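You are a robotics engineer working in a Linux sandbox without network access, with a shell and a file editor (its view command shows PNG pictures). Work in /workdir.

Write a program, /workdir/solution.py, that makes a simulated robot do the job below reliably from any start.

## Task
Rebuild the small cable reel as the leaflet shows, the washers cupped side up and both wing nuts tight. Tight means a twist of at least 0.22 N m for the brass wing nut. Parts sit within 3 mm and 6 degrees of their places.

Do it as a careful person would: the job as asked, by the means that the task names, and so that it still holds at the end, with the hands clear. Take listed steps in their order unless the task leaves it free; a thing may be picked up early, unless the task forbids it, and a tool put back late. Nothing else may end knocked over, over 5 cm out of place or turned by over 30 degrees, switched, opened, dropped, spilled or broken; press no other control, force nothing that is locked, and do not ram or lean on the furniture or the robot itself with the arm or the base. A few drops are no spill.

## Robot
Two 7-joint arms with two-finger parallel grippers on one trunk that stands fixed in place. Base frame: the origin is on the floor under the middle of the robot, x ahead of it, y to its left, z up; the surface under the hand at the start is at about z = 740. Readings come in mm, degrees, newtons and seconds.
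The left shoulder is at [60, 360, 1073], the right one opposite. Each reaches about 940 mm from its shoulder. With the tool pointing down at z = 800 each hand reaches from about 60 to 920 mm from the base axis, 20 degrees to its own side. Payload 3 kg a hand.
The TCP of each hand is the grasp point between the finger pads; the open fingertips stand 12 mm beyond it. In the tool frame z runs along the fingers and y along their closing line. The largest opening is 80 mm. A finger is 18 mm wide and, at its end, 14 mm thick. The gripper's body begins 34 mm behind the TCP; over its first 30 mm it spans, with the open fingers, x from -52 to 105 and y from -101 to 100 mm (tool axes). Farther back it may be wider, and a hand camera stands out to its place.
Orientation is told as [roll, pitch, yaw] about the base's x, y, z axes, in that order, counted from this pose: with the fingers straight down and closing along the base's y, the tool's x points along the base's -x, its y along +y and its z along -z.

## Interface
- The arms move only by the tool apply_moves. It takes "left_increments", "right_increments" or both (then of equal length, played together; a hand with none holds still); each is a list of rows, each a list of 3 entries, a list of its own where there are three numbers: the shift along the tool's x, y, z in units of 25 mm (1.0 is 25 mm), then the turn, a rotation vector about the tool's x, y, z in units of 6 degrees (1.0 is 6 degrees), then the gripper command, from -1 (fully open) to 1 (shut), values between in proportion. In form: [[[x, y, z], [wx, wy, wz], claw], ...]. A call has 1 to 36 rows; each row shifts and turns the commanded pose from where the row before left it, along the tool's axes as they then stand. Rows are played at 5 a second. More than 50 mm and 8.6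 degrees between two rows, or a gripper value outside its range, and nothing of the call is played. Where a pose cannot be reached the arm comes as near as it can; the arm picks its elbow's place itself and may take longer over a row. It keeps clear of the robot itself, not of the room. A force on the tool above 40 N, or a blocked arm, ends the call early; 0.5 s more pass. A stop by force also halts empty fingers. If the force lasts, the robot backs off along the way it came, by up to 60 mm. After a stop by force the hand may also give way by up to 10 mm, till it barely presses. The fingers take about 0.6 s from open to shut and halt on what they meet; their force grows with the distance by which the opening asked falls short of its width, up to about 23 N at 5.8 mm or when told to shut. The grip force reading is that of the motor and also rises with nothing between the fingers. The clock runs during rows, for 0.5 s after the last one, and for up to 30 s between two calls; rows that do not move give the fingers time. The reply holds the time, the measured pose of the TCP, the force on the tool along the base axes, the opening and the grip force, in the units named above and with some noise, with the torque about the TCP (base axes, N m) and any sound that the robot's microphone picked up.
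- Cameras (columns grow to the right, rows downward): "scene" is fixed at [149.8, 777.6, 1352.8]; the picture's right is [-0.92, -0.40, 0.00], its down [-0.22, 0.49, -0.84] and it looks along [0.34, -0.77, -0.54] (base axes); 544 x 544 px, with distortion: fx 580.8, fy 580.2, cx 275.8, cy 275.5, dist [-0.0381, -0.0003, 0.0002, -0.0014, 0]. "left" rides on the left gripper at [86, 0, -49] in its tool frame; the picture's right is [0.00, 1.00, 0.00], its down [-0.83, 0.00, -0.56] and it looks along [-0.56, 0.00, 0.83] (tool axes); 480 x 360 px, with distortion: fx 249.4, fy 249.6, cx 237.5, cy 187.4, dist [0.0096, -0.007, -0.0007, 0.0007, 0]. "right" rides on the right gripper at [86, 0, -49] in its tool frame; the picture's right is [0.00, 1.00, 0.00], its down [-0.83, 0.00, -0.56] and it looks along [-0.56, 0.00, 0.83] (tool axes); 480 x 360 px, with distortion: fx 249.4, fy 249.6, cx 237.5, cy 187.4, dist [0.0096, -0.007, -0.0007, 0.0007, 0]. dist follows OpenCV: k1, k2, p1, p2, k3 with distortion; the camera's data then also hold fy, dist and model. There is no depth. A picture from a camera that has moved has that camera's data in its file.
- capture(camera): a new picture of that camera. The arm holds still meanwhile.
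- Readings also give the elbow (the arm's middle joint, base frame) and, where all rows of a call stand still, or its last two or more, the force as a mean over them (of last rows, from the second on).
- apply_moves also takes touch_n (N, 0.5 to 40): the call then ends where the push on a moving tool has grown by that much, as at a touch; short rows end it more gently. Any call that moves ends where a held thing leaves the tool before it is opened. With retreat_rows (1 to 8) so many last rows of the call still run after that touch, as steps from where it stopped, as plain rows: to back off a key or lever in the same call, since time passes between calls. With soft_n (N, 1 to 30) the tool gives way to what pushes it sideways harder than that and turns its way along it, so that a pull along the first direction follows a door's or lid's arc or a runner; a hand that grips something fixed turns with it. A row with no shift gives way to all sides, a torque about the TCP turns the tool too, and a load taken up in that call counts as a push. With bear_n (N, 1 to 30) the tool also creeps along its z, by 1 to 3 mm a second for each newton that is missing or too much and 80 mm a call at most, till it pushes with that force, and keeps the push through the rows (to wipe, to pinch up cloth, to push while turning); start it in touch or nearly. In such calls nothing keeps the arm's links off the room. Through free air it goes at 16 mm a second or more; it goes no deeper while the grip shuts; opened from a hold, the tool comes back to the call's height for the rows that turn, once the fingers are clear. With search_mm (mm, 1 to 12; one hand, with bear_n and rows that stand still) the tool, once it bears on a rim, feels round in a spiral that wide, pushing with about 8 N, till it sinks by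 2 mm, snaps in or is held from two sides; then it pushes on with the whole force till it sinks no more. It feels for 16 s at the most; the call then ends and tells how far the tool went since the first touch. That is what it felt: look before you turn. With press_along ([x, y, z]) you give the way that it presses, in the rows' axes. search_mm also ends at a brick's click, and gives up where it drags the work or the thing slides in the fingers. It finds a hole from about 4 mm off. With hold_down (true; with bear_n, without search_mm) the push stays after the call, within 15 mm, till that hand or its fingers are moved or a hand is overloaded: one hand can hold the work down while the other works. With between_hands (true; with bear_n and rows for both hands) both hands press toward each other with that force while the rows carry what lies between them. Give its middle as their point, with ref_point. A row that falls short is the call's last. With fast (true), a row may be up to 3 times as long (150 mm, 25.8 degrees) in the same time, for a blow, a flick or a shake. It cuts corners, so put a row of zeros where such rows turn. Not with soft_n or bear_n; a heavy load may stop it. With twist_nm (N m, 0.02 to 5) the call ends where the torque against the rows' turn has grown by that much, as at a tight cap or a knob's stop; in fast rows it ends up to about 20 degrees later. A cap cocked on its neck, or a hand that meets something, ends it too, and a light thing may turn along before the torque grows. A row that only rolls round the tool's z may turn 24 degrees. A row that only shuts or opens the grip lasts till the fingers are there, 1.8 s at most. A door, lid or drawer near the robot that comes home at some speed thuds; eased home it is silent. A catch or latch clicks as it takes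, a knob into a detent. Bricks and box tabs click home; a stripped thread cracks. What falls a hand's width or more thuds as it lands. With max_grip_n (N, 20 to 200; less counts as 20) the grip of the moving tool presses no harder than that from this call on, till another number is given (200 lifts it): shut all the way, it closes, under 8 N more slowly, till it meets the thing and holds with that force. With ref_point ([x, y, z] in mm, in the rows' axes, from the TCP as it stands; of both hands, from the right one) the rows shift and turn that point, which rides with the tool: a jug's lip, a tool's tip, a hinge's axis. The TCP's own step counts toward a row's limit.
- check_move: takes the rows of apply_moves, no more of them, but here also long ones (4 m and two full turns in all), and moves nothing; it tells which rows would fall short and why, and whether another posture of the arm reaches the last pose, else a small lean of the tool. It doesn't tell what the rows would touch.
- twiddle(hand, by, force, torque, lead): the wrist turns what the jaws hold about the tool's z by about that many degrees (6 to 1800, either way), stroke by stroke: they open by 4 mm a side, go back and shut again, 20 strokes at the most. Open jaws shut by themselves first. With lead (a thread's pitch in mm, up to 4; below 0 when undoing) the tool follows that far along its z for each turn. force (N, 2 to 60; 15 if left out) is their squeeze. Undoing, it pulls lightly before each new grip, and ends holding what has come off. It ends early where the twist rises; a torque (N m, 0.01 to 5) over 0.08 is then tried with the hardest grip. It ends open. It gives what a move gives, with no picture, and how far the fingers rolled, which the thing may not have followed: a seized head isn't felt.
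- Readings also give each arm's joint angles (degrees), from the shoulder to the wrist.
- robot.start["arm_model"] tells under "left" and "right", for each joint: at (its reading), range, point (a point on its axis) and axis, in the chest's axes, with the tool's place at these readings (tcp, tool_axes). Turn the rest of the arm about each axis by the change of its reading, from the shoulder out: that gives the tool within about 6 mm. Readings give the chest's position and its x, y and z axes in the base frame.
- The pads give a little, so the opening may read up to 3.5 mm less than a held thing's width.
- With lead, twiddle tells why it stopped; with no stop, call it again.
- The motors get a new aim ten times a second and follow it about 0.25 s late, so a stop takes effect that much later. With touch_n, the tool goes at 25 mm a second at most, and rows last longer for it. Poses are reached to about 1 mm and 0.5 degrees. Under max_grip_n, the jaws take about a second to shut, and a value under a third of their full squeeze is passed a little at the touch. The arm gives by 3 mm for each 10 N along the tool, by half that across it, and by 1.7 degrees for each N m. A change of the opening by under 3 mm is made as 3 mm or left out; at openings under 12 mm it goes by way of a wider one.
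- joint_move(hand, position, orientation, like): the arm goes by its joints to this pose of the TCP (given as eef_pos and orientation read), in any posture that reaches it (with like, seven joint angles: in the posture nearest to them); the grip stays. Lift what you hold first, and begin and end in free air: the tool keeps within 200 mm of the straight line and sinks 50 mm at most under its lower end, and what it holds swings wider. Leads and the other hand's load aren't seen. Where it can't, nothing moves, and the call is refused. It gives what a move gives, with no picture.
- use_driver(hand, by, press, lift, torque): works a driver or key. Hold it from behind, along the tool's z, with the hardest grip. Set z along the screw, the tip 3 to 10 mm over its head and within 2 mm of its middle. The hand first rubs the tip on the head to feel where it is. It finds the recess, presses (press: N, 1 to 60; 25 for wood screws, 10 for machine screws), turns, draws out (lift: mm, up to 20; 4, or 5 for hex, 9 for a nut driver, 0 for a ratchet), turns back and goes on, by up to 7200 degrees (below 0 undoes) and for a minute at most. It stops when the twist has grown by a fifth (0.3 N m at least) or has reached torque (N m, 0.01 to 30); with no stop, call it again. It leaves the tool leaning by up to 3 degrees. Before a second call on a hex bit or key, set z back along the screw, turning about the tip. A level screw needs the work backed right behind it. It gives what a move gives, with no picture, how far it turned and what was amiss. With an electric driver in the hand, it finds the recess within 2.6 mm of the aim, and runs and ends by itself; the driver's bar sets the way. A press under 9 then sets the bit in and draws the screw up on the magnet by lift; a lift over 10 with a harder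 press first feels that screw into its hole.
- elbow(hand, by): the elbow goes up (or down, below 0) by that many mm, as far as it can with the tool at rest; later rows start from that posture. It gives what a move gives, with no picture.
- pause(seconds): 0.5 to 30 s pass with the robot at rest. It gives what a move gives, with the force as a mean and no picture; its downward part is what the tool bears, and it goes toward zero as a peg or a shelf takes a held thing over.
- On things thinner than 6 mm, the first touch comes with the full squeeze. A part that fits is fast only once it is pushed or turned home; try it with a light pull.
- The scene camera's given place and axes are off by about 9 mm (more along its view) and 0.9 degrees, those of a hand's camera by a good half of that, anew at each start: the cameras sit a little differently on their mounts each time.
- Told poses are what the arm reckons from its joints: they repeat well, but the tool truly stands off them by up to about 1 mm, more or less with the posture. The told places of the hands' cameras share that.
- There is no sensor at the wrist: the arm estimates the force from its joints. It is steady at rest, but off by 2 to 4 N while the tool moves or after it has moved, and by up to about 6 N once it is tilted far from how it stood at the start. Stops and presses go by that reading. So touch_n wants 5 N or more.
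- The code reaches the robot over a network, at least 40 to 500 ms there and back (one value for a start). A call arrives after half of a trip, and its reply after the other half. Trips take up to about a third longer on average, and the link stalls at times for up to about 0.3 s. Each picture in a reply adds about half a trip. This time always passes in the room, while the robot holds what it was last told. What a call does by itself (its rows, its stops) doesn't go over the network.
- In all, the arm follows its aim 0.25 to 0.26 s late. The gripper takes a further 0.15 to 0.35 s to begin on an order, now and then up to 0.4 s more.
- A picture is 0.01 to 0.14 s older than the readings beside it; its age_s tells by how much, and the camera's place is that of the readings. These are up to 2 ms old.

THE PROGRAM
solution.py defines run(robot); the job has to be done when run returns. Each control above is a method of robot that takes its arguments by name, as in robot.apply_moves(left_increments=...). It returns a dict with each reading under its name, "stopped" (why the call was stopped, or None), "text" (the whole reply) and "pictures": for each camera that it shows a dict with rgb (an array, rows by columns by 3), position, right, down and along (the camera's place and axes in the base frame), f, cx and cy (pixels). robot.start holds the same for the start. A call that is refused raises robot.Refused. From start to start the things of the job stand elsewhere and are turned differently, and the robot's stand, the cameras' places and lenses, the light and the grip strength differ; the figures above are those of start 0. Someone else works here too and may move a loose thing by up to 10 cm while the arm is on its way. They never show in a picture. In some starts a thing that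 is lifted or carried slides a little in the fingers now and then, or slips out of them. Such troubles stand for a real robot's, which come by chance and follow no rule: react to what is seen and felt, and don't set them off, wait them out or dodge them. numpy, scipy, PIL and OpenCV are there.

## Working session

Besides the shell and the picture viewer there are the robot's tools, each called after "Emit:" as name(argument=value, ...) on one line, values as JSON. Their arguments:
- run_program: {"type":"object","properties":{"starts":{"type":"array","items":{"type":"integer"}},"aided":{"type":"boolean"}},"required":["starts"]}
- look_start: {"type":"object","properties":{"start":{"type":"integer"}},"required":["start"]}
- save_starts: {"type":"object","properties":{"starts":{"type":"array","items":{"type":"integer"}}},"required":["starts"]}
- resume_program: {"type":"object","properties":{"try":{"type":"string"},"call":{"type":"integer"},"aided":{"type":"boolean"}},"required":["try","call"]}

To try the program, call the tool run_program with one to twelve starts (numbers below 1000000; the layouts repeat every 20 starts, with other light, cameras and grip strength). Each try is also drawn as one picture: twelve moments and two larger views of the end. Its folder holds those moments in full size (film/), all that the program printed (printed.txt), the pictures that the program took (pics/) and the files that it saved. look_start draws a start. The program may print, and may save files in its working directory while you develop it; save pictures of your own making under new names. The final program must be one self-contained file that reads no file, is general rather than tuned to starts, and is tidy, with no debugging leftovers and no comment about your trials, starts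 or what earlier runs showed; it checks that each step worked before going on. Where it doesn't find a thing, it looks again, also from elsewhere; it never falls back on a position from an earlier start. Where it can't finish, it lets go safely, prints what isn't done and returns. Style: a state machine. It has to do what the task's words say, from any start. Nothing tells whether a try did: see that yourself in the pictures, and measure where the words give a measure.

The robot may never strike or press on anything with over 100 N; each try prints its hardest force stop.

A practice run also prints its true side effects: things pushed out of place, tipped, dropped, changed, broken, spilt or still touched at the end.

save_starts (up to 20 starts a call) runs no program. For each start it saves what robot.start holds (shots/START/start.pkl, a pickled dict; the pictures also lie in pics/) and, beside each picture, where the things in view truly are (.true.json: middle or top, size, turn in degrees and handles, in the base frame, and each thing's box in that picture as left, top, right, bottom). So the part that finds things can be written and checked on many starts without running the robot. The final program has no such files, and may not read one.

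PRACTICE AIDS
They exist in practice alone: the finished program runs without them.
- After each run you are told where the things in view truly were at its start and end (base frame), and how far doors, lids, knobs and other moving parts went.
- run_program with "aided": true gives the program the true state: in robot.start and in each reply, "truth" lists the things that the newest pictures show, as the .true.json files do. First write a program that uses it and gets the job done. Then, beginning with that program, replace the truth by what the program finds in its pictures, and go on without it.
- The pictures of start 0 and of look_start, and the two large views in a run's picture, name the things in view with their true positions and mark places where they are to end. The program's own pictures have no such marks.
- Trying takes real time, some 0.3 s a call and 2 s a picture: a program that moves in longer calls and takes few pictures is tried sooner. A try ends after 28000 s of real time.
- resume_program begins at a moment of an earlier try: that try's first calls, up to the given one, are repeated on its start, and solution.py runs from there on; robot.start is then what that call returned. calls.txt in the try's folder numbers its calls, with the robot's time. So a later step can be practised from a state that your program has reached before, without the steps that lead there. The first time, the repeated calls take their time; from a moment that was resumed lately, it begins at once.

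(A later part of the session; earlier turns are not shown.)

```bash
cd /workdir; ls; ls runs | tail -8; cat src/g_washers.py
```

```text
__pycache__
dev
final_v1.py
final_v2.py
m.png
m0.png
m12.png
m18.png
m2.png
m6.png
pics
runs
shots
solution.py
src
src_bak11
src_bak12
src_v1
start0
t.py
062_start131
062_start151
063_start103
063_start110
063_start113
063_start114
063_start115
063_start116

    # ------------------------------------------------------------ washers

    def searching(self):
        """Views of the flange board, which is found anew, and then of the other places where a small part may lie."""
        hand = self.right
        middle = self.tray.out((-30, 0, 0)) if self.tray else at_height(self.stand, BOARD_FACE) - (70, 0, 0)
        for distance in (330, 440):
            view = hand.look_at(middle, distance, hand.bearing(middle), 15, CLEAR_HEIGHT + 10)
            tray = find_board(view, middle, 260.0)
            if tray:
                self.tray = max((tray, tray.turned(180)), key=lambda side: stand_likeness(view, side, self.stand))
                self.stand = self.stand_top
                break
        if self.tray is None:
            raise Trouble("the flange board is not to be seen")
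        yield view
        for shift, yaw in (((0, -90, 0), 0), ((0, -90, 0), 70), ((140, -130, 0), 0), ((-90, -130, 0), 0), ((0, 110, 0), 40), ((60, -420, 0), 0)):
            target = self.base.pos + shift
            yield hand.look_at(target, 360, hand.bearing(target) + yaw, 10, CLEAR_HEIGHT + 10)

    def go_over(self, hand, tool):
        """Goes to the pose at a height at which the hand clears what is on the way."""
        relief, start, end = self.relief(), hand.angles, hand.angles_for(tool)
        height = max(hand.pos[2], tool.pos[2])
        way = [Pose(at_height(hand.pos + part * (tool.pos - hand.pos), height), tool_axes(start + part * (end - start))) for part in np.linspace(0, 1, 25)]
        hand.travel(tool, height + max(0.0, 30.0 - min(relief.room(pose, hand.gap, 40.0) for pose in way)))

    def tipping_plans(self, pitch, offset):
        """Ways to hold the thing over the stand with the hand tipped, that far from the middle toward the hand.

        Tipped in line with the forearm the wrist would flip over, so it is rather tipped across it.
        """
        for yaw in range(70, 191, 10):
            axes = tool_axes((0, pitch, self.right.bearing(self.stand_top) + yaw))
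            yield 0.5 * abs(yaw - 110), Pose(self.stand_top - offset * at_height(axes[:, 2], 0) - axes @ self.held.pos, axes)

    def lower_onto_stand(self, plans, footing, outline):
        """Sets the footing of the held thing on the stand, by the best of the plans; each is a cost and a tool pose."""
        hand, relief = self.right, self.relief()
        plans = [(cost, tool.raised(self.stand_top[2] - (tool @ self.held).out(footing)[:, 2].min())) for cost, tool in plans]
        plans.sort(key=lambda plan: plan[0] + hand.strain(plan[1]) - 8.0 * min(0.0, relief.room(plan[1], hand.gap, hand.gap + 14)))
        for _, tool in plans[:12]:
            dbg("  put", _, tool.pos, hand.angles_for(tool), hand.stretch(tool), relief.room(tool, hand.gap, hand.gap + 14))
            tool = tool.raised(-min(0.0, relief.above((tool @ self.held).out(outline)), relief.room(tool, hand.gap)))
            upright = Pose(tool.pos + 50 * UP, tool_axes((0, 0, hand.angles_for(tool)[2])))
            if hand.reaches(upright, tool.raised(50), tool):
                break
        else:
            raise Trouble("the hand cannot set the part on the stand")
        self.go_over(hand, upright)
        hand.go(tool.raised(50))
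        hand.raise_elbow()
        hand.steer(tool.raised(18))
        hand.feel(tool.raised(-2), 1.5, 5.0)
        dbg("  down", hand.true_pos - tool.pos)
        place = hand.tool @ self.held
        self.release(hand, 15.0)
        hand.go(hand.aim.raised(60), step=15)
        return place

    def put_down(self):
        """Lays a small part that cannot be placed as it is held on the stand, to be taken anew."""
        bulk = lattice((-12, 12), (-12, 12), (-2, 2))
        self.lower_onto_stand(self.tipping_plans(0.0, 0.0), bulk, bulk)
        return "check_small_parts"

    def shove(self, points):
        """Pushes a small part that cannot be taken as it lies, with the shut fingers, to where it has more room."""
        hand, relief = self.right, self.relief(*self.beside)
        middle, (bottom, top) = points.mean(0), np.percentile(points[:, 2], (0, 100))
        plans = []
        for angle, flip, aside in itertools.product(range(0, 360, 15), (0, 180), (0, -10, 10)):
            way = 28.0 * toward(angle)
            behind = FINGER_WIDTH / 2 + 4.0 - ((points - middle) @ toward(angle)).min()
            start = Pose(at_height(middle - behind * toward(angle) + aside * toward(angle + 90), top + FINGERTIP), tool_axes((0, 0, angle + flip)))
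            sink = min(top - bottom - 3.0, *(relief.room(start.shifted(part * way), 0.0) - 1.5 for part in np.linspace(0, 1.2, 7)))
            crowding = np.mean([relief.above((middle + way + radius * toward(side))[None]) < middle[2] - bottom - 3.0 for radius in (20, 35) for side in range(0, 360, 20)])
            fall = max(0.0, relief.above((middle + way)[None]) - (middle[2] - bottom))
            cost = -2 * min(sink, 6.0) - 3 * relief.freedom(points + 2 * UP, way) + 30 * crowding + fall + 0.3 * abs(aside) + 0.2 * hand.strain(start)
            plans.append((cost, start.raised(-sink), 1.2 * way))
        _, start, way = min(plans, key=lambda plan: plan[0])
        dbg("  shove", _, start.pos, start.yaw, way, top + FINGERTIP - start.pos[2])
        hand.open_to(0)
        self.go_over(hand, start.raised(30))
        hand.steer(start.raised(15))
        if hand.feel(start, 3.0, 5.0):
            hand.feel(start.shifted(way), 3.0, 8.0)
            hand.go(hand.aim.shifted(-0.15 * way))
        hand.go(hand.aim.raised(30))
        return "check_small_parts"

    def is_under_rim(self, p):
        """Whether a part lies so near to the reel that the hand cannot get down to it."""
        return p[2] < self.stand_top[2] and norm((p - self.base.pos)[:2]) < FLANGE_RADIUS + RIM_ROOM

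    def way_from(self, p):
        """Where to slide the reel so that the hand gets room at p."""
        def cost(way):
            end = self.base.pos + way
            crowding = max(0.0, FLANGE_RADIUS + RIM_ROOM + 12.0 - norm((p - end)[:2]))
            overlaps = [FLANGE_RADIUS - norm(np.maximum(np.abs(board.into(end)[:2]) - (150.0, 110.0), 0.0)) for board in (self.rack, self.tray)]
            overlaps += [NEAR_EDGE + FLANGE_RADIUS - end[0], end[0] + FLANGE_RADIUS + 30.0 - self.leaflet_foot, beyond_screwing(end)]
            return crowding + 2.0 * np.maximum(overlaps, 0.0).sum() + 0.2 * norm((end - self.home)[:2])

        return min((length * toward(angle) for length in (20.0, 35.0, 50.0, 65.0) for angle in range(0, 360, 15)), key=cost)

    def slide_reel(self, way):
        """Pushes the reel that way by the rim of its top flange, with the open fingers."""
        hand, back = self.right, -8.0 * way / norm(way)
        tool = Pose(self.reel.pos) @ rim_grip(heading(-way), 0, -4.0)
        tool = min((tool, tool.turned(180)), key=lambda tool: hand.strain(tool, tool.shifted(way)))
        dbg("  slide", way, tool.pos, hand.angles_for(tool))
        hand.set_gap(80)
        self.go_over(hand, tool.shifted(back).raised(30))
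        hand.steer(tool.shifted(back).raised(15))
        if not hand.feel(tool.shifted(back), 3.0):
            raise Trouble("the fingers met something beside the reel")
        hand.feel(tool.shifted(way), 4.0, 20.0)
        self.base = self.base.shifted(at_height(hand.true_pos - tool.pos, 0))
        hand.go(hand.aim.shifted(back), hand.aim.shifted(back).raised(30))
        return "check_small_parts"

    def check_small_parts(self):
        self.back_off(self.right)
        view = self.locate_reel(self.right)
        if self.held:
            errand, self.errand = self.errand, "put_down"
            return errand
        self.nuts_on = [k for k in (0, 1) if k in self.nuts_tight or has_nut(view, self.bolt_tip(k))]
        self.washers_on = [k for k in (0, 1) if k in self.nuts_on or self.has_washer(view, k)]
        dbg("  on", self.washers_on, self.nuts_on)
        if len(self.washers_on) == 2 and len(self.nuts_on) < 2 and self.spot_nut(view, FLANGE_RADIUS):
            return "take_nut"
        return self.next_small_part()

    def next_small_part(self):
        if len(self.washers_on) < 2:
            return "find_washer"
        if set(self.nuts_on) - set(self.nuts_tight):
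            return "run_down"
        return "find_nut" if len(self.nuts_on) < 2 else "tighten"

    def washer_seat(self, number):
        return Pose(self.bolt_tip(number) - 12 * UP)

    def has_washer(self, view, number):
        place = self.washer_seat(number)
        washer, share = fit(Washer(), [view], place, (2, 2, 2, 4, 4, 0), (5, 3, 2, 1.5), bolt_blocks(self.base))
        dbg("  washer placed", washer.pos - place.pos, washer.tilt, share)
        return share > 0.55 and norm(washer.pos - place.pos) < 4.0

    def find_washer(self):
        for view in self.searching():
            relief, levels = self.relief(), (BOARD_FACE + 8, self.stand_top[2] + 5, self.reel.pos[2] + 5)
            washers = [washer for z in levels for washer in find_washers(view, view.on_level(view.centre, z), 220.0)]
            washers = [washer for washer in washers if relief.bears(disc(washer.pos, WASHER_RADIUS))]
            washers = [washer for washer in washers if all(norm(washer.pos - self.washer_seat(k).pos) > 20.0 for k in self.washers_on)]
            dbg("  washers", [w.pos for w in washers])
            if washers:
                washers.sort(key=lambda washer: norm(washer.pos - self.base.pos))
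                self.place, self.beside = washers[-1].pos, [disc(washer.pos, WASHER_RADIUS) for washer in washers[:-1]]
                return "take_washer"
        raise Trouble("no washer is to be seen")

    def washer_grip(self, washer):
        relief, width, easy = self.relief(*self.beside), 2 * WASHER_RADIUS, self.right.easy_yaw(washer.pos)
        grips = []
        for yaw in range(-135, 136, 15):
            tool = Pose(washer.pos + 4.0 * UP, tool_axes((0, 0, easy + yaw)))
            rise = max(0.0, -relief.room(tool, width, width + 10))
            hidden = relief.hidden(tool.raised(40 + rise), disc(washer.pos, WASHER_RADIUS))
            grips.append((self.right.strain(tool) + 0.05 * abs(yaw) + 10.0 * rise + 3.0 * max(0, hidden - 3), tool.raised(rise), rise))
        _, tool, rise = min(grips, key=lambda grip: grip[0])
        dbg("  washer grip", _, rise, tool.yaw)
        if rise > 8.0:
            raise Trouble("there is no room to take the washer")
        return tool, rise > 0

    def take_washer(self):
        if self.is_under_rim(self.place):
            return self.slide_reel(self.way_from(self.place))
        hand = self.right
        tool, _ = self.washer_grip(Pose(self.place))
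        hand.set_gap(2 * WASHER_RADIUS + 10)
        hand.travel(tool.raised(40), CLEAR_HEIGHT)
        washer, share = fit(Washer(), [hand.look()], Pose(self.place), (5, 5, 5, 2, 2, 0), (12, 6, 3, 2, 1.5))
        dbg("  washer seen", washer.pos, washer.tilt, share)
        if share < 0.55:
            raise Trouble("the washer is not where it was")
        tool, grounded = self.washer_grip(washer)
        hand.go(tool.at(hand.pos[2]))
        hand.steer(tool.raised(14))
        hand.feel(tool.raised(-2.0 * grounded), 2.0, 5.0)
        self.grip(hand, washer, 2 * WASHER_RADIUS, "set_washer")
        hand.go(hand.aim.raised(25), step=10)
        return "set_washer"

    def sight_held_washer(self, view):
        if not self.sight_held(view, Washer(), (2, 2, 2, 4, 4, 0), 0.5):
            raise Trouble("the washer is not to be seen in the fingers")

    def tip_washer(self):
        """Tips a washer that lies hollow side down in the fingers, against the stand's edge."""
        hand, relief = self.right, self.relief()
        reach, sink = 11.5, 12.5
        tools = [Pose(self.stand_top + (STAND_RADIUS + reach) * toward(yaw), tool_axes((0, 0, yaw))) for yaw in range(0, 360, 10)]
        tools = [Pose(tool.pos - tool.axes @ self.held.pos, tool.axes) for tool in tools]
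        tool = min(tools, key=lambda tool: hand.strain(tool) - min(10.0, relief.room(tool.raised(-sink), hand.gap)))
        self.go_over(hand, tool.raised(20))
        hand.steer(tool.raised(8))
        hand.feel(tool.raised(-sink), 2.0, 20.0)
        tipped = math.degrees(math.atan2(tool.pos[2] - hand.true_pos[2], reach))
        dbg("  flip", hand.true_pos, hand.read("ft_force"), tipped)
        self.held, self.errand = Pose(self.held.pos, turn(pitch=tipped) @ self.held.axes), "flip_washer"
        hand.go(hand.aim.raised(30), step=10)
        return "flip_washer"

    def flip_washer(self):
        """Tips the washer on past upright, and lets it fall over on the stand."""
        rim = disc((0, 0, 0), WASHER_RADIUS)
        self.lower_onto_stand(self.tipping_plans(STEEPEST_PITCH, -10.0), rim, rim)
        return "find_washer"

    def sight_reel(self, view, blocks=()):
        blocks = [*blocks, *bolt_blocks(self.base), *[block(Pose(self.bolt_tip(k)), (-18, -18, -17), (18, 18, -11)) for k in self.washers_on]]
        seen, share = fit(Flange(), [view], self.reel, (6, 6, 1, 0, 0, 4), (14, 8, 4, 2, 1.5), blocks)
        dbg("  reel seen", seen.pos - self.reel.pos, wrap(seen.yaw - self.reel.yaw), share)
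        if share < 0.55:
            raise Trouble("the reel is not where it was")
        self.base = seen.raised(-REEL_HEIGHT)

    def over_bolt(self, number, rise, yaw):
        """The tool pose that holds the thing level, its origin that far above the bolt's tip."""
        axes = tool_axes((0, 0, yaw))
        up = axes @ self.held.axes[:, 2]
        axes = spin(np.degrees(np.cross(up, UP))) @ axes
        return Pose(self.bolt_tip(number) + rise * UP - axes @ self.held.pos, axes)

    def set_washer(self):
        hand, number = self.right, min({0, 1} - set(self.washers_on))
        view = hand.look()
        self.sight_held_washer(view)
        if not is_hollow_up(view, view.tool @ self.held):
            return "tip_washer"
        yaw = hand.bearing(self.base.pos) + 15
        self.go_over(hand, self.over_bolt(number, 40, yaw))
        view = hand.look()
        self.sight_held_washer(view)
        self.sight_reel(view, [block(view.tool @ self.held, (-19, -19, -5), (19, 19, 1))])
        hand.steer(self.over_bolt(number, 16, yaw))
        self.slip_over(hand, lambda rise: self.over_bolt(number, rise, yaw), 7.0, -5.0, -7.0, 5.0)
        self.release(hand)
        hand.go(hand.aim.raised(45), step=15)
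        if not self.has_washer(hand.look(), number):
            raise Trouble("the washer does not lie round its bolt")
        self.washers_on.append(number)
        return self.next_small_part()
```

```bash
cd /workdir; tail -60 runs/063_start110/log.txt | cut -c1-260; ls runs/063_start110 | head -80
```

```text
   #274 t552.7 apply r n26 p[801.4,-44.5,900.6] o[0.2,0.0,149.8] F[-0.5,0.7,0.0] T[-0.35,0.16,-0.01] g79.8/0.1 j[22,71,4,29,-4,80,-126] e[360,-234,1097] 
      >> right hand out of reach, approached as far as the arm can: row 24 (row 24: the arm is stretched; short by 21.0 mm and 0.0 degrees)
TROUBLE take_washer the right hand did not get through: out of reach
STATE check_small_parts after call 274
   #275 t554.0 apply r n3 p[801.4,-44.9,900.7] o[0.1,0.0,149.8] F[-0.3,1.0,0.1] T[-0.37,0.2,0.02] g79.8/0.0 j[22,71,4,29,-4,80,-126] e[360,-234,1096] 
   #276 t554.8 apply r n1 p[801.4,-44.9,900.7] o[0.1,0.0,149.8] F[-0.4,1.0,0.1] T[-0.35,0.2,0.02] g79.8/0.3 j[22,71,4,29,-4,80,-126] e[360,-234,1096] 
   #277 t557.1 apply r n8 p[764.3,-60.9,980.6] o[0.2,-0.1,149.8] F[1.0,1.2,-0.5] T[-0.34,-0.03,-0.2] g79.8/0.1 j[23,47,1,61,-1,72,-126] e[325,-249,1229] 
   #278 t558.2 apply r n2 p[764.3,-60.8,980.5] o[0.2,-0.1,149.8] F[1.0,1.3,-0.6] T[-0.36,-0.03,-0.2] g79.8/0.0 j[23,47,1,61,-1,72,-126] e[325,-249,1228] 
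   #279 t560.8 joint r n0 p[565.6,-145.0,1001.0] o[0.1,0.0,149.8] F[1.1,1.7,-0.3] T[-0.21,-0.1,0.19] g79.8/0.2 j[21,5,2,123,0,52,-126] e[161,-318,1381] {'hand': 'right', 'position': [566.1, -144.6, 1001.0], 'orientation': [0.0, 0.0, 149.8], 'like': [23.1, 7.0,
   #280 t563.3 apply r n9 p[688.9,8.4,1047.2] o[-0.1,30.1,-170.4] F[0.0,-1.8,-0.5] T[-0.06,-0.14,0.04] g79.8/0.1 j[26,22,6,102,-25,30,-140] e[229,-269,1337] 
   #281 capture right
  reel located (array([ 0.16, -0.49,  0.28]), 0.016769468637676255)
  washer placed [ 0.11 -0.27  0.85] 0.92 0.92
  washer placed [0. 0. 0.] 0.0 0.0
  on [0] []
STATE find_washer after call 281
   #282 t569.5 apply r n24 p[682.5,-263.1,992.6] o[0.1,19.3,8.8] F[0.4,1.7,0.8] T[-0.38,-0.06,0.18] g79.8/0.1 j[27,33,-23,84,11,85,-7] e[284,-284,1298] 
   #283 capture right
  board [ 732.3  -260.33  749.  ] 0.11 0.98
  washers [array([ 667.63, -124.49,  756.69])]
STATE take_washer after call 283
  slide [-56.29  32.5    0.  ] [805.14 -37.26 853.32] [  0.   0. 150.]
   #284 t575.7 apply r n26 p[801.9,-45.3,901.6] o[-0.2,0.0,150.0] F[1.0,0.2,0.0] T[-0.34,-0.05,0.05] g79.8/0.1 j[22,69,4,33,-4,78,-126] e[360,-235,1109] 
      >> right hand out of reach, approached as far as the arm can: row 24 (row 24: the arm is stretched; short by 21.0 mm and 0.0 degrees)
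TROUBLE take_washer the right hand did not get through: out of reach
STATE check_small_parts after call 284
   #285 t577.0 apply r n3 p[802.0,-45.4,902.0] o[-0.2,0.0,150.0] F[0.9,0.1,0.2] T[-0.33,-0.05,0.05] g79.8/0.1 j[22,69,4,33,-4,78,-126] e[360,-235,1109] 
   #286 t577.8 apply r n1 p[802.0,-45.4,902.0] o[-0.2,0.0,150.0] F[0.9,0.0,0.1] T[-0.33,-0.05,0.05] g79.8/0.0 j[22,69,4,33,-4,78,-126] e[360,-235,1109] 
   #287 t580.1 apply r n8 p[765.4,-60.9,981.9] o[-0.2,0.0,149.9] F[0.1,0.8,-1.3] T[-0.37,0.06,0.13] g79.8/0.1 j[22,47,2,61,-1,72,-126] e[325,-250,1229] 
   #288 t581.1 apply r n2 p[765.5,-60.8,981.9] o[-0.2,0.0,149.9] F[0.1,0.6,-1.3] T[-0.34,0.06,0.13] g79.8/0.1 j[22,47,2,61,-1,72,-126] e[325,-250,1229] 
   #289 t583.8 joint r n0 p[566.2,-145.0,1001.3] o[-0.3,0.1,149.9] F[1.9,0.9,-0.7] T[-0.17,0.1,0.11] g79.8/0.0 j[20,5,4,124,0,52,-127] e[160,-319,1381] {'hand': 'right', 'position': [566.3, -145.2, 1001.0], 'orientation': [0.0, 0.0, 150.0], 'like': [23.0, 7.0,
   #290 t586.2 apply r n9 p[688.8,8.3,1045.9] o[0.2,29.9,-170.5] F[-0.8,-2.2,-0.5] T[-0.02,-0.37,0.17] g79.8/0.1 j[28,22,3,102,-24,30,-140] e[228,-265,1337] 
   #291 capture right
  reel located (array([0.03, 0.3 , 0.24]), -0.031604036244203826)
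  washer placed [ 0.05 -0.26  1.21] 0.91 0.9
  washer placed [0. 0. 0.] 0.0 0.0
  on [0] []
STATE find_washer after call 291
   #292 t592.5 apply r n24 p[682.5,-263.5,993.0] o[-0.3,19.5,8.9] F[1.0,1.7,0.4] T[-0.32,0.03,0.15] g79.8/0.0 j[27,33,-23,84,11,86,-7] e[284,-283,1298] 
   #293 capture right
  board [ 732.35 -260.19  749.  ] 0.08 0.98
  washers [array([ 667.65, -124.4 ,  756.57])]
STATE take_washer after call 293
  slide [-56.29  32.5    0.  ] [805.16 -36.96 853.32] [  0.   0. 150.]
   #294 t598.8 apply r n26 p[801.2,-45.3,900.5] o[0.3,0.0,150.0] F[-0.2,0.5,0.2] T[-0.4,-0.07,0.16] g79.8/0.0 j[22,71,4,30,-4,80,-126] e[360,-234,1098] 
      >> right hand out of reach, approached as far as the arm can: row 24 (row 24: the arm is stretched; short by 21.0 mm and 0.0 degrees)
TROUBLE take_washer the right hand did not get through: out of reach
STATE check_small_parts after call 294
   #295 capture left
   #296 capture right
   #297 t600.5 apply l n3 p[579.8,491.5,1027.5] o[-0.2,0.1,-0.2] F[-0.7,0.4,1.1] T[-0.11,-0.2,-0.09] g80.0/0.0 j[12,1,-26,124,1,55,-15] e[145,379,1388] 
   #298 t601.4 apply l n1 p[579.8,491.5,1027.5] o[-0.2,0.1,-0.2] F[-0.7,0.4,1.1] T[-0.12,-0.2,-0.09] g80.0/0.0 j[12,1,-26,124,1,55,-15] e[145,379,1388] 
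   #299 t602.4 apply l n2 p[579.8,491.5,1027.5] o[-0.2,0.1,-0.2] F[-0.7,0.3,1.1] T[-0.11,-0.21,-0.09] g80.0/0.0 j[12,1,-26,124,1,55,-15] e[145,379,1388] 
   #300 t603.7 apply r n3 p[801.1,-45.4,900.6] o[0.4,0.0,149.9] F[-0.1,0.5,0.5] T[-0.4,-0.06,0.16] g79.8/0.0 j[22,71,4,30,-4,80,-126] e[360,-234,1098] 
   #301 t604.5 apply r n1 p[801.2,-45.4,900.6] o[0.4,0.0,149.9] F[-0.2,0.5,0.3] T[-0.39,-0.07,0.16] g79.8/0.1 j[22,71,4,30,-4,80,-126] e[360,-234,1098] 
   #302 t606.8 apply r n8 p[763.9,-61.6,981.2] o[0.4,0.0,149.9] F[0.1,2.0,-1.1] T[-0.54,-0.16,-0.03] g79.8/0.1 j[22,47,1,61,-1,72,-126] e[325,-249,1228] 
   #303 t607.9 apply r n2 p[764.0,-61.6,981.1] o[0.4,0.0,149.9] F[0.2,2.0,-1.2] T[-0.54,-0.16,-0.03] g79.8/0.1 j[22,47,1,61,-1,72,-126] e[325,-249,1228] 
   #304 t610.5 joint r n0 p[566.6,-145.6,1000.6] o[-0.1,-0.1,150.0] F[0.8,1.2,-0.1] T[-0.43,0.13,0.24] g79.8/0.1 j[20,5,3,123,0,52,-127] e[161,-319,1381] {'hand': 'right', 'position': [566.3, -145.1, 1001.0], 'orientation': [0.0, 0.0, 150.0], 'like': [23.0, 7.
   #305 t611.7 apply l n3 p[579.8,491.4,1027.5] o[-0.2,0.1,-0.2] F[0.1,0.1,1.0] T[-0.07,-0.05,-0.04] g80.0/0.1 j[12,1,-26,124,1,55,-15] e[145,379,1388] 
   #306 t616.5 apply r n21 p[509.7,-339.5,1010.7] o[0.1,0.0,-0.1] F[-1.4,1.2,-0.7] T[-0.41,-0.09,-0.09] g79.8/0.1 j[5,-12,-2,142,0,50,3] e[74,-362,1399] 
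calls.txt
film
film.png
log.txt
pics
printed.txt
solution.py
state000.txt
state009.txt
state018.txt
state022.txt
state028.txt
state038.txt
state044.txt
state054.txt
state060.txt
state070.txt
state076.txt
state087.txt
state093.txt
state103.txt
state109.txt
state119.txt
state125.txt
state134.txt
state147.txt
state152.txt
state161.txt
state175.txt
state177.txt
state184.txt
state187.txt
state193.txt
state195.txt
state202.txt
state211.txt
state213.txt
state214.txt
state221.txt
state223.txt
state224.txt
state231.txt
state233.txt
state234.txt
state241.txt
state243.txt
state244.txt
state251.txt
state253.txt
state254.txt
state261.txt
state263.txt
state264.txt
state271.txt
state273.txt
state274.txt
state281.txt
state283.txt
state284.txt
state291.txt
state293.txt
state294.txt
v002.pkl
v004.pkl
v006.pkl
v008.pkl
v011.pkl
v014.pkl
v016.pkl
v018.pkl
v020.pkl
v022.pkl
v024.pkl
v030.pkl
v032.pkl
v038.pkl
v040.pkl
v046.pkl
v048.pkl
v054.pkl
```

```bash
cd /workdir; cat src/a_motion.py
```

```text
"""Rebuilds the small cable reel: six staves, top flange, two washers, two wing nuts."""
import itertools
import math
from collections import Counter
from contextlib import suppress
from copy import copy
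from functools import partial

import cv2
import numpy as np
from scipy.ndimage import map_coordinates
from scipy.spatial.transform import Rotation

UP = np.array([0.0, 0.0, 1.0])
TOOL_DOWN = np.diag([-1.0, 1.0, -1.0])
CAMERA_PLACE = np.array([86.0, 0.0, -49.0])
CAMERA_AXIS = np.array([-0.562, 0.0, 0.827])
CAMERA_SLANT = 34.2
SHOULDER = {"left": np.array([60.0, 360.0, 1073.0]), "right": np.array([60.0, -360.0, 1073.0])}
FINGERTIP, FINGER_WIDTH = 12.0, 18.0
WRIST_BEHIND, WRIST_ASIDE, WRIST_RADIUS = 207.0, 88.0, 80.0
UPPER_ARM, FOREARM, ELBOW_OFFSET = 326.0, 393.0, 82.0
LEAST_STRETCH, EASY_STRETCH = 235.0, 690.0
MOST_WINDING = {"left": 85.0, "right": 55.0}


class Trouble(Exception):
    """A step did not work out."""


def vec(*values):
    return np.array(values, float)


def norm(v):
    return float(np.linalg.norm(v))


def wrap(angle, period=360.0):
    return (angle + period / 2) % period - period / 2


def heading(v):
    return math.degrees(math.atan2(v[1], v[0]))


def toward(angle):
    return vec(math.cos(math.radians(angle)), math.sin(math.radians(angle)), 0.0)


def turn(roll=0.0, pitch=0.0, yaw=0.0):
    return Rotation.from_euler("xyz", [roll, pitch, yaw], degrees=True).as_matrix()


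def spin(rotvec):
    return Rotation.from_rotvec(rotvec, degrees=True).as_matrix()


def rotvec_of(matrix):
    return Rotation.from_matrix(matrix).as_rotvec(degrees=True)


def tool_axes(angles):
    return turn(*angles) @ TOOL_DOWN


def angles_of(axes, near_yaw):
    angles = Rotation.from_matrix(axes @ TOOL_DOWN).as_euler("xyz", degrees=True)
    angles[2] = near_yaw + wrap(angles[2] - near_yaw)
    return angles


def at_height(p, z):
    return vec(p[0], p[1], z)


def off_segment(p, a, b):
    """How far p is from the line between a and b."""
    part = np.clip((p - a) @ (b - a) / ((b - a) @ (b - a)), 0.0, 1.0)
    return norm(p - a - part * (b - a))


class Link:
    """The robot and its newest readings."""

    def __init__(self, robot):
        self.robot = robot
        self.reading = dict(robot.start)
        self.stopped = None

    def call(self, name, **arguments):
        try:
            reply = getattr(self.robot, name)(**arguments)
        except self.robot.Refused as refusal:
            reply = {"stopped": f"refused: {refusal}", "text": ""}
        self.reading.update(reply)
        self.stopped = reply["stopped"]
        return reply

    def move(self, rows, **options):
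        """Plays the rows of one hand or both; True if all of them ran and the last was reached."""
        for first in range(0, max(map(len, rows.values())), 36):
            reply = self.call("apply_moves", **{f"{hand.side}_increments": own[first:first + 36] for hand, own in rows.items()}, **options)
            if self.stopped:
                break
        if not self.stopped and "out of reach" in reply["text"] and any(hand.is_short for hand in rows):
            self.stopped = "out of reach"
            for hand in rows:
                hand.is_stuck = hand.is_short
        for hand in rows if self.stopped else ():
            hand.sync()
        return not self.stopped


class Hand:
    """One arm. Keeps the commanded pose; its yaw counts on past a full turn, as the wrist does."""

    def __init__(self, link, side):
        self.link, self.side, self.handedness = link, side, 1.0 if side == "left" else -1.0
        self.camera_fix, self.colour_cast = np.zeros(6), np.zeros(3, np.float32)
        self.claw, self.is_stuck, self.swerve = -1.0, False, 0.0
        self.sync()
        self.mount = self.tool.inverse() @ camera_pose(link.reading["pictures"][side])

    def read(self, name):
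        return np.array(self.link.reading[f"{self.side}_{name}"], float)

    @property
    def gap(self):
        return float(self.read("finger_gap"))

    @property
    def true_pos(self):
        return self.read("eef_pos")

    @property
    def true_axes(self):
        return tool_axes(self.read("orientation"))

    @property
    def tool(self):
        return Pose(self.true_pos, self.true_axes)

    @property
    def aim(self):
        return Pose(self.pos, self.axes)

    @property
    def axes(self):
        return tool_axes(self.angles)

    def bearing(self, p):
        return heading(np.asarray(p) - SHOULDER[self.side])

    def wrist_yaw(self):
        return self.bearing(self.true_pos) + self.handedness * self.read("joint angles")[6]

    def easy_yaw(self, p):
        """The yaw at which the wrist is in the middle of its range, with the tool at p."""
        return self.bearing(p) - 45.0 * self.handedness

    def steep_yaw(self, p):
        """A yaw at which the camera can look straight down on p: for a far place it has to be on the far side of the hand."""
        if norm((p - SHOULDER[self.side])[:2]) < 500.0:
            return self.bearing(p)
        return self.bearing(p) - 160.0 * self.handedness

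    def wrist(self, pose):
        """Where the wrist is, seen from the shoulder, with the tool in this pose."""
        along = pose.axes[:, 2]
        arm = pose.pos - WRIST_BEHIND * along - SHOULDER[self.side]
        aside = arm - (arm @ along) * along
        return arm - WRIST_ASIDE * aside / max(norm(aside), 1e-6)

    def stretch(self, pose):
        return norm(self.wrist(pose))

    def elbow_ahead(self, pose):
        """How far the raised elbow is ahead of the shoulder with the tool in this pose."""
        span = self.stretch(pose)
        opening = math.acos(np.clip((UPPER_ARM ** 2 + span ** 2 - FOREARM ** 2) / (2 * UPPER_ARM * span), -1.0, 1.0))
        return UPPER_ARM * math.cos(math.asin(self.wrist(pose)[2] / span) + opening)

    def swings_wide(self, pose):
        """Whether the right elbow, wound as the arm now is, would stand out toward the wall with the tool in this pose."""
        bearing, ahead = heading(self.wrist(pose)), self.elbow_ahead(pose)
        wound = np.clip(self.read("joint angles")[0] - (heading(self.wrist(self.aim)) + bearing) / 2, 0.0, 75.0)
        aside = min(0.0, ahead - ELBOW_OFFSET) * math.tan(math.radians(wound))
        return self.side == "right" and aside < -20.0 and (ahead * toward(bearing) + aside * toward(bearing + 90))[1] < -70.0

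    def angles_for(self, pose):
        return angles_of(pose.axes, self.easy_yaw(pose.pos))

    def strain(self, *poses):
        """How awkward the worst of these tool poses is; above 100 it is hardly in reach."""
        costs = []
        for pose in poses:
            twist = abs(self.angles_for(pose)[2] - self.easy_yaw(pose.pos))
            outward = math.degrees(math.asin(pose.axes[:, 2] @ toward(self.bearing(pose.pos))))
            wrist_bend = max(0.0, 0.14 * (norm((pose.pos - SHOULDER[self.side])[:2]) - 330.0))
            stretch = max(0.0, self.stretch(pose) - 665.0)
            costs.append(2.0 * stretch + 15.0 * max(0.0, stretch - 40.0) + 0.02 * twist + 10.0 * max(0.0, twist - 143.0) + max(0.0, outward - wrist_bend))
        return max(costs)

    @property
    def is_short(self):
        return norm(self.true_pos - self.pos) > 3.0 or norm(rotvec_of(self.true_axes.T @ self.axes)) > 2.0

    def sync(self):
        self.pos, self.angles = self.true_pos, angles_of(self.true_axes, self.wrist_yaw())

    def row_to(self, pos, angles):
        """The row that leads to this pose, which becomes the commanded one."""
        axes = self.axes
        row = [list(axes.T @ (pos - self.pos) / 25.0), list(rotvec_of(axes.T @ tool_axes(angles)) / 6.0), self.claw]
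        self.pos, self.angles = np.array(pos, float), np.array(angles, float)
        return row

    def rows_to(self, pos=None, angles=None, step=40.0, count=None):
        p0, a0 = self.pos, self.angles
        shift = np.zeros(3) if pos is None else np.asarray(pos, float) - p0
        swing = np.zeros(3) if angles is None else np.asarray(angles, float) - a0
        if count is None:
            count = max(1, math.ceil(norm(shift) / step), math.ceil((abs(swing[0]) + norm(swing[1:])) / 8.3))
        return [self.row_to(p0 + shift * k / count, a0 + swing * k / count) for k in range(1, count + 1)]

    def still(self, count=1):
        return [[[0.0, 0.0, 0.0], [0.0, 0.0, 0.0], self.claw] for _ in range(count)]

    def play(self, rows, **options):
        return self.link.move({self: rows}, **options)

    def rows_through(self, poses, step=40.0):
        return [row for pose in poses for row in self.rows_to(pose.pos, self.angles_for(pose), step)]

    def go(self, *poses, step=40.0):
        """Goes through free air by way of these poses."""
        if not self.play(self.rows_through(poses, step) + self.still(2)):
            raise Trouble(f"the {self.side} hand did not get through: {self.link.stopped}")

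    def reaches(self, *poses):
        """Whether the arm would get through these poses; nothing moves."""
        before = self.pos, self.angles
        rows = [row for pose in poses for row in self.rows_to(pose.pos, self.angles_for(pose), count=36 // len(poses))]
        self.pos, self.angles = before
        reply = self.link.call("check_move", **{f"{self.side}_increments": rows})
        dbg("  check", reply["text"][:200])
        return not any("fall short" in key for key in reply)

    def led(self, pose):
        """The pose to ask for so as to get to this one, if the arm goes on lagging as it does now."""
        return Pose(pose.pos + self.pos - self.true_pos, self.axes @ self.true_axes.T @ pose.axes)

    def steer(self, pose, step=10.0):
        self.go(self.led(pose), step=step)

    def feel(self, pose, step=4.0, force=8.0):
        """Goes slowly to the pose; False if it meets something on the way. The felt force may jump, so a stop far short of it has to come twice."""
        for _ in range(2):
            gap = self.gap
            arrived = self.play(self.rows_through([self.led(pose)], step), touch_n=force)
            if arrived or norm(self.true_pos - pose.pos) < 5.0 or abs(self.gap - gap) > 3.0:
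                break
        return arrived

    def sink(self, pose, step, force):
        """Feels its way down to the pose; if it touches something, it lifts just clear, so that the fingers shut freely."""
        lag = self.pos - self.true_pos
        if not self.feel(pose, step, force) or self.true_pos[2] > pose.pos[2] + 0.6:
            self.go(Pose(self.true_pos + lag + 0.5 * UP, self.axes))

    def column(self, foot, head):
        """Easy poses on the way up from the foot to the head."""
        count = math.ceil((head.pos[2] - foot.pos[2] - 5.0) / 40.0)
        return [self.pushed_out(foot.shifted((head.pos - foot.pos) * k / count)) for k in range(1, count + 1)]

    def rise(self, height, step=40.0):
        self.go(*self.column(self.aim, self.drawn_in(self.aim.at(height))), step=step)

    def travel(self, pose, height):
        """Goes up to the height, across, and down to the pose."""
        if self.swings_wide(pose) or (self.is_wound and not self.is_close(pose.pos)):
            self.unwind(pose)
            height = max(height, self.pos[2])
        way_up, way_down = self.column(self.aim, self.aim.at(height)), [*reversed(self.column(pose, self.drawn_in(pose.at(height)))), pose]
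        self.go(*way_up, *self.detour([self.aim, *way_up][-1], way_down[0]), *way_down)
        self.raise_elbow()

    def detour(self, start, end):
        """Poses to go by where the straight way between these two would stretch the arm too far."""
        first, last = self.angles_for(start), self.angles_for(end)
        poses = [Pose(start.pos + part * (end.pos - start.pos), tool_axes(first + part * (last - first))) for part in np.linspace(0.1, 0.9, 9)]
        most = max(EASY_STRETCH, self.stretch(start), self.stretch(end)) + 10.0
        return [self.drawn_in(pose) for pose in poses] if max(map(self.stretch, poses)) > most else []

    def is_close(self, p):
        """Whether the arm has to fold up tight for this place."""
        return norm((p - SHOULDER[self.side])[:2]) < 370.0

    def raise_elbow(self):
        """An elbow that has swung far to one side may meet the robot's trunk or a wall."""
        elbow = self.read("elbow") - SHOULDER[self.side]
        inward = -self.handedness * np.cross(toward(self.bearing(self.tool.backed(WRIST_BEHIND).pos)), elbow)[2]
        if inward < -50.0 or (inward > 110.0 and not self.is_close(self.pos)):
            self.link.call("elbow", hand=self.side, by=200)

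    @property
    def is_wound(self):
        """Folding up winds the joints against each other, after which the elbow swings wide and the reach is poor."""
        upper_arm, forearm = np.abs(self.read("joint angles")[[2, 4]])
        return upper_arm > MOST_WINDING[self.side] or forearm > 115.0

    def loosen(self):
        if self.is_wound:
            self.unwind(self.aim)

    def unwind(self, goal):
        """Turns the joints back to an easy posture, high above the table and toward the goal."""
        self.rise(CLEAR_HEIGHT + 30.0)
        bearing, yaw = self.bearing(goal.pos), self.angles_for(goal)[2]
        station = at_height(SHOULDER[self.side] + 550.0 * toward(bearing), CLEAR_HEIGHT + 90.0)
        like = [bearing, 7.0, 0.0, 122.0, 0.0, 51.0, self.handedness * (yaw - bearing)]
        self.link.call("joint_move", hand=self.side, position=list(station), orientation=[0.0, 0.0, wrap(yaw)], like=like)
        self.sync()

    def pushed_out(self, pose):
        """The pose, shifted away from the shoulder if the right arm would have to fold up tight; low down it is shifted less."""
        for _ in range(int(pose.pos[2] - TABLE - 90.0) // 4 if self.side == "right" else 0):
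            if self.stretch(pose) > LEAST_STRETCH and self.elbow_ahead(pose) > -30.0 and not self.swings_wide(pose):
                break
            pose = pose.shifted(5.0 * toward(self.bearing(pose.pos)))
        return pose

    def drawn_in(self, pose):
        """The pose, shifted toward the shoulder if it is too far away."""
        while self.stretch(pose) > EASY_STRETCH:
            pose = pose.shifted(-5.0 * toward(self.bearing(pose.pos)))
        return pose

    def set_gap(self, gap):
        self.claw = float(np.clip(1.0 - gap / 40.0, -1.0, 1.0))

    def open_to(self, gap):
        self.set_gap(gap)
        self.play(self.still())

    def look(self):
        picture = self.link.call("capture", camera=self.side)["pictures"][self.side]
        return View(picture, self)

    def viewpoint(self, target, distance, yaw, slant):
        """The pose from which the camera sees the target from that far, slanting that much from straight down.

        If that is too far from the shoulder or too near, the view leans toward it or away. The hand's swerve is added to the yaw.
        """
        poses = []
        for lean in sorted(range(-16, 31, 2), key=abs):
            axes = spin(lean * np.cross(toward(self.bearing(target)), UP)) @ tool_axes((0.0, CAMERA_SLANT - slant, yaw + self.swerve))
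            poses.append(Pose(target - axes @ (distance * CAMERA_AXIS + CAMERA_PLACE), axes))
        return self.drawn_in(min(poses, key=lambda pose: max(0.0, LEAST_STRETCH - self.stretch(pose), self.stretch(pose) - EASY_STRETCH)))

    def look_at(self, target, distance, yaw, slant, height=None):
        pose = self.viewpoint(target, distance, yaw, slant)
        self.travel(pose, pose.pos[2] if height is None else height)
        return self.look()


class Pair:
    """Both open hands at opposite sides of a flange's rim; they move as if the flange were between them."""

    def __init__(self, hands, grips, flange, spread, half_turn):
        self.hands, self.grips, self.half_turn = hands, grips, half_turn
        self.link = hands[0].link
        self.aim, self.spread = flange, spread

    def tools(self, flange, spread):
        apart = spread * toward(heading(self.grips[0].pos - self.grips[1].pos))
        return [flange @ self.grips[0].shifted(apart), flange @ self.grips[1].shifted(-apart)]

    def middle(self, places):
        """Where the flange is with the tools at these places."""
        tools = [tool.pos for tool in self.tools(self.aim, self.spread)]
        swing = wrap(heading(places[0] - places[1]) - heading(tools[0] - tools[1]))
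        return self.aim.shifted(np.mean(places, 0) - np.mean(tools, 0)).turned(swing)

    @property
    def flange(self):
        return self.middle([hand.true_pos for hand in self.hands])

    @property
    def squeeze(self):
        """By how much each hand is kept from coming nearer to the other."""
        left, right = self.hands
        return (norm(left.true_pos - right.true_pos) - norm(left.pos - right.pos)) / 2

    def led(self, flange):
        """The pose to ask for so as to get the flange there, if the arms go on lagging as they do now."""
        return flange.shifted(self.aim.pos - self.flange.pos).turned(wrap(self.aim.yaw - self.flange.yaw))

    def carry(self, *flanges, spread=None, step=15.0, **options):
        """True if the hands got there."""
        rows = {hand: [] for hand in self.hands}
        for flange in flanges:
            shift, swing = flange.pos - self.aim.pos, wrap(flange.yaw - self.aim.yaw)
            widen = 0.0 if spread is None else spread - self.spread
            count = max(1, math.ceil(max(norm(shift), abs(widen), 3.0 * abs(swing)) / step))
            for part in np.arange(1, count + 1) / count:
                between = Pose(self.aim.pos + part * shift, yaw=self.aim.yaw + part * swing)
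                for hand, tool in zip(self.hands, self.tools(between, self.spread + part * widen)):
                    rows[hand].append(hand.row_to(tool.pos, angles_of(tool.axes, hand.angles[2])))
            self.aim, self.spread = flange, self.spread + widen
        if not self.link.move({hand: own + hand.still(2) for hand, own in rows.items()}, **options):
            self.aim = self.flange
        return not self.link.stopped

    def go(self, *flanges, **options):
        if not self.carry(*flanges, **options):
            raise Trouble(f"the hands did not get through: {self.link.stopped}")
```

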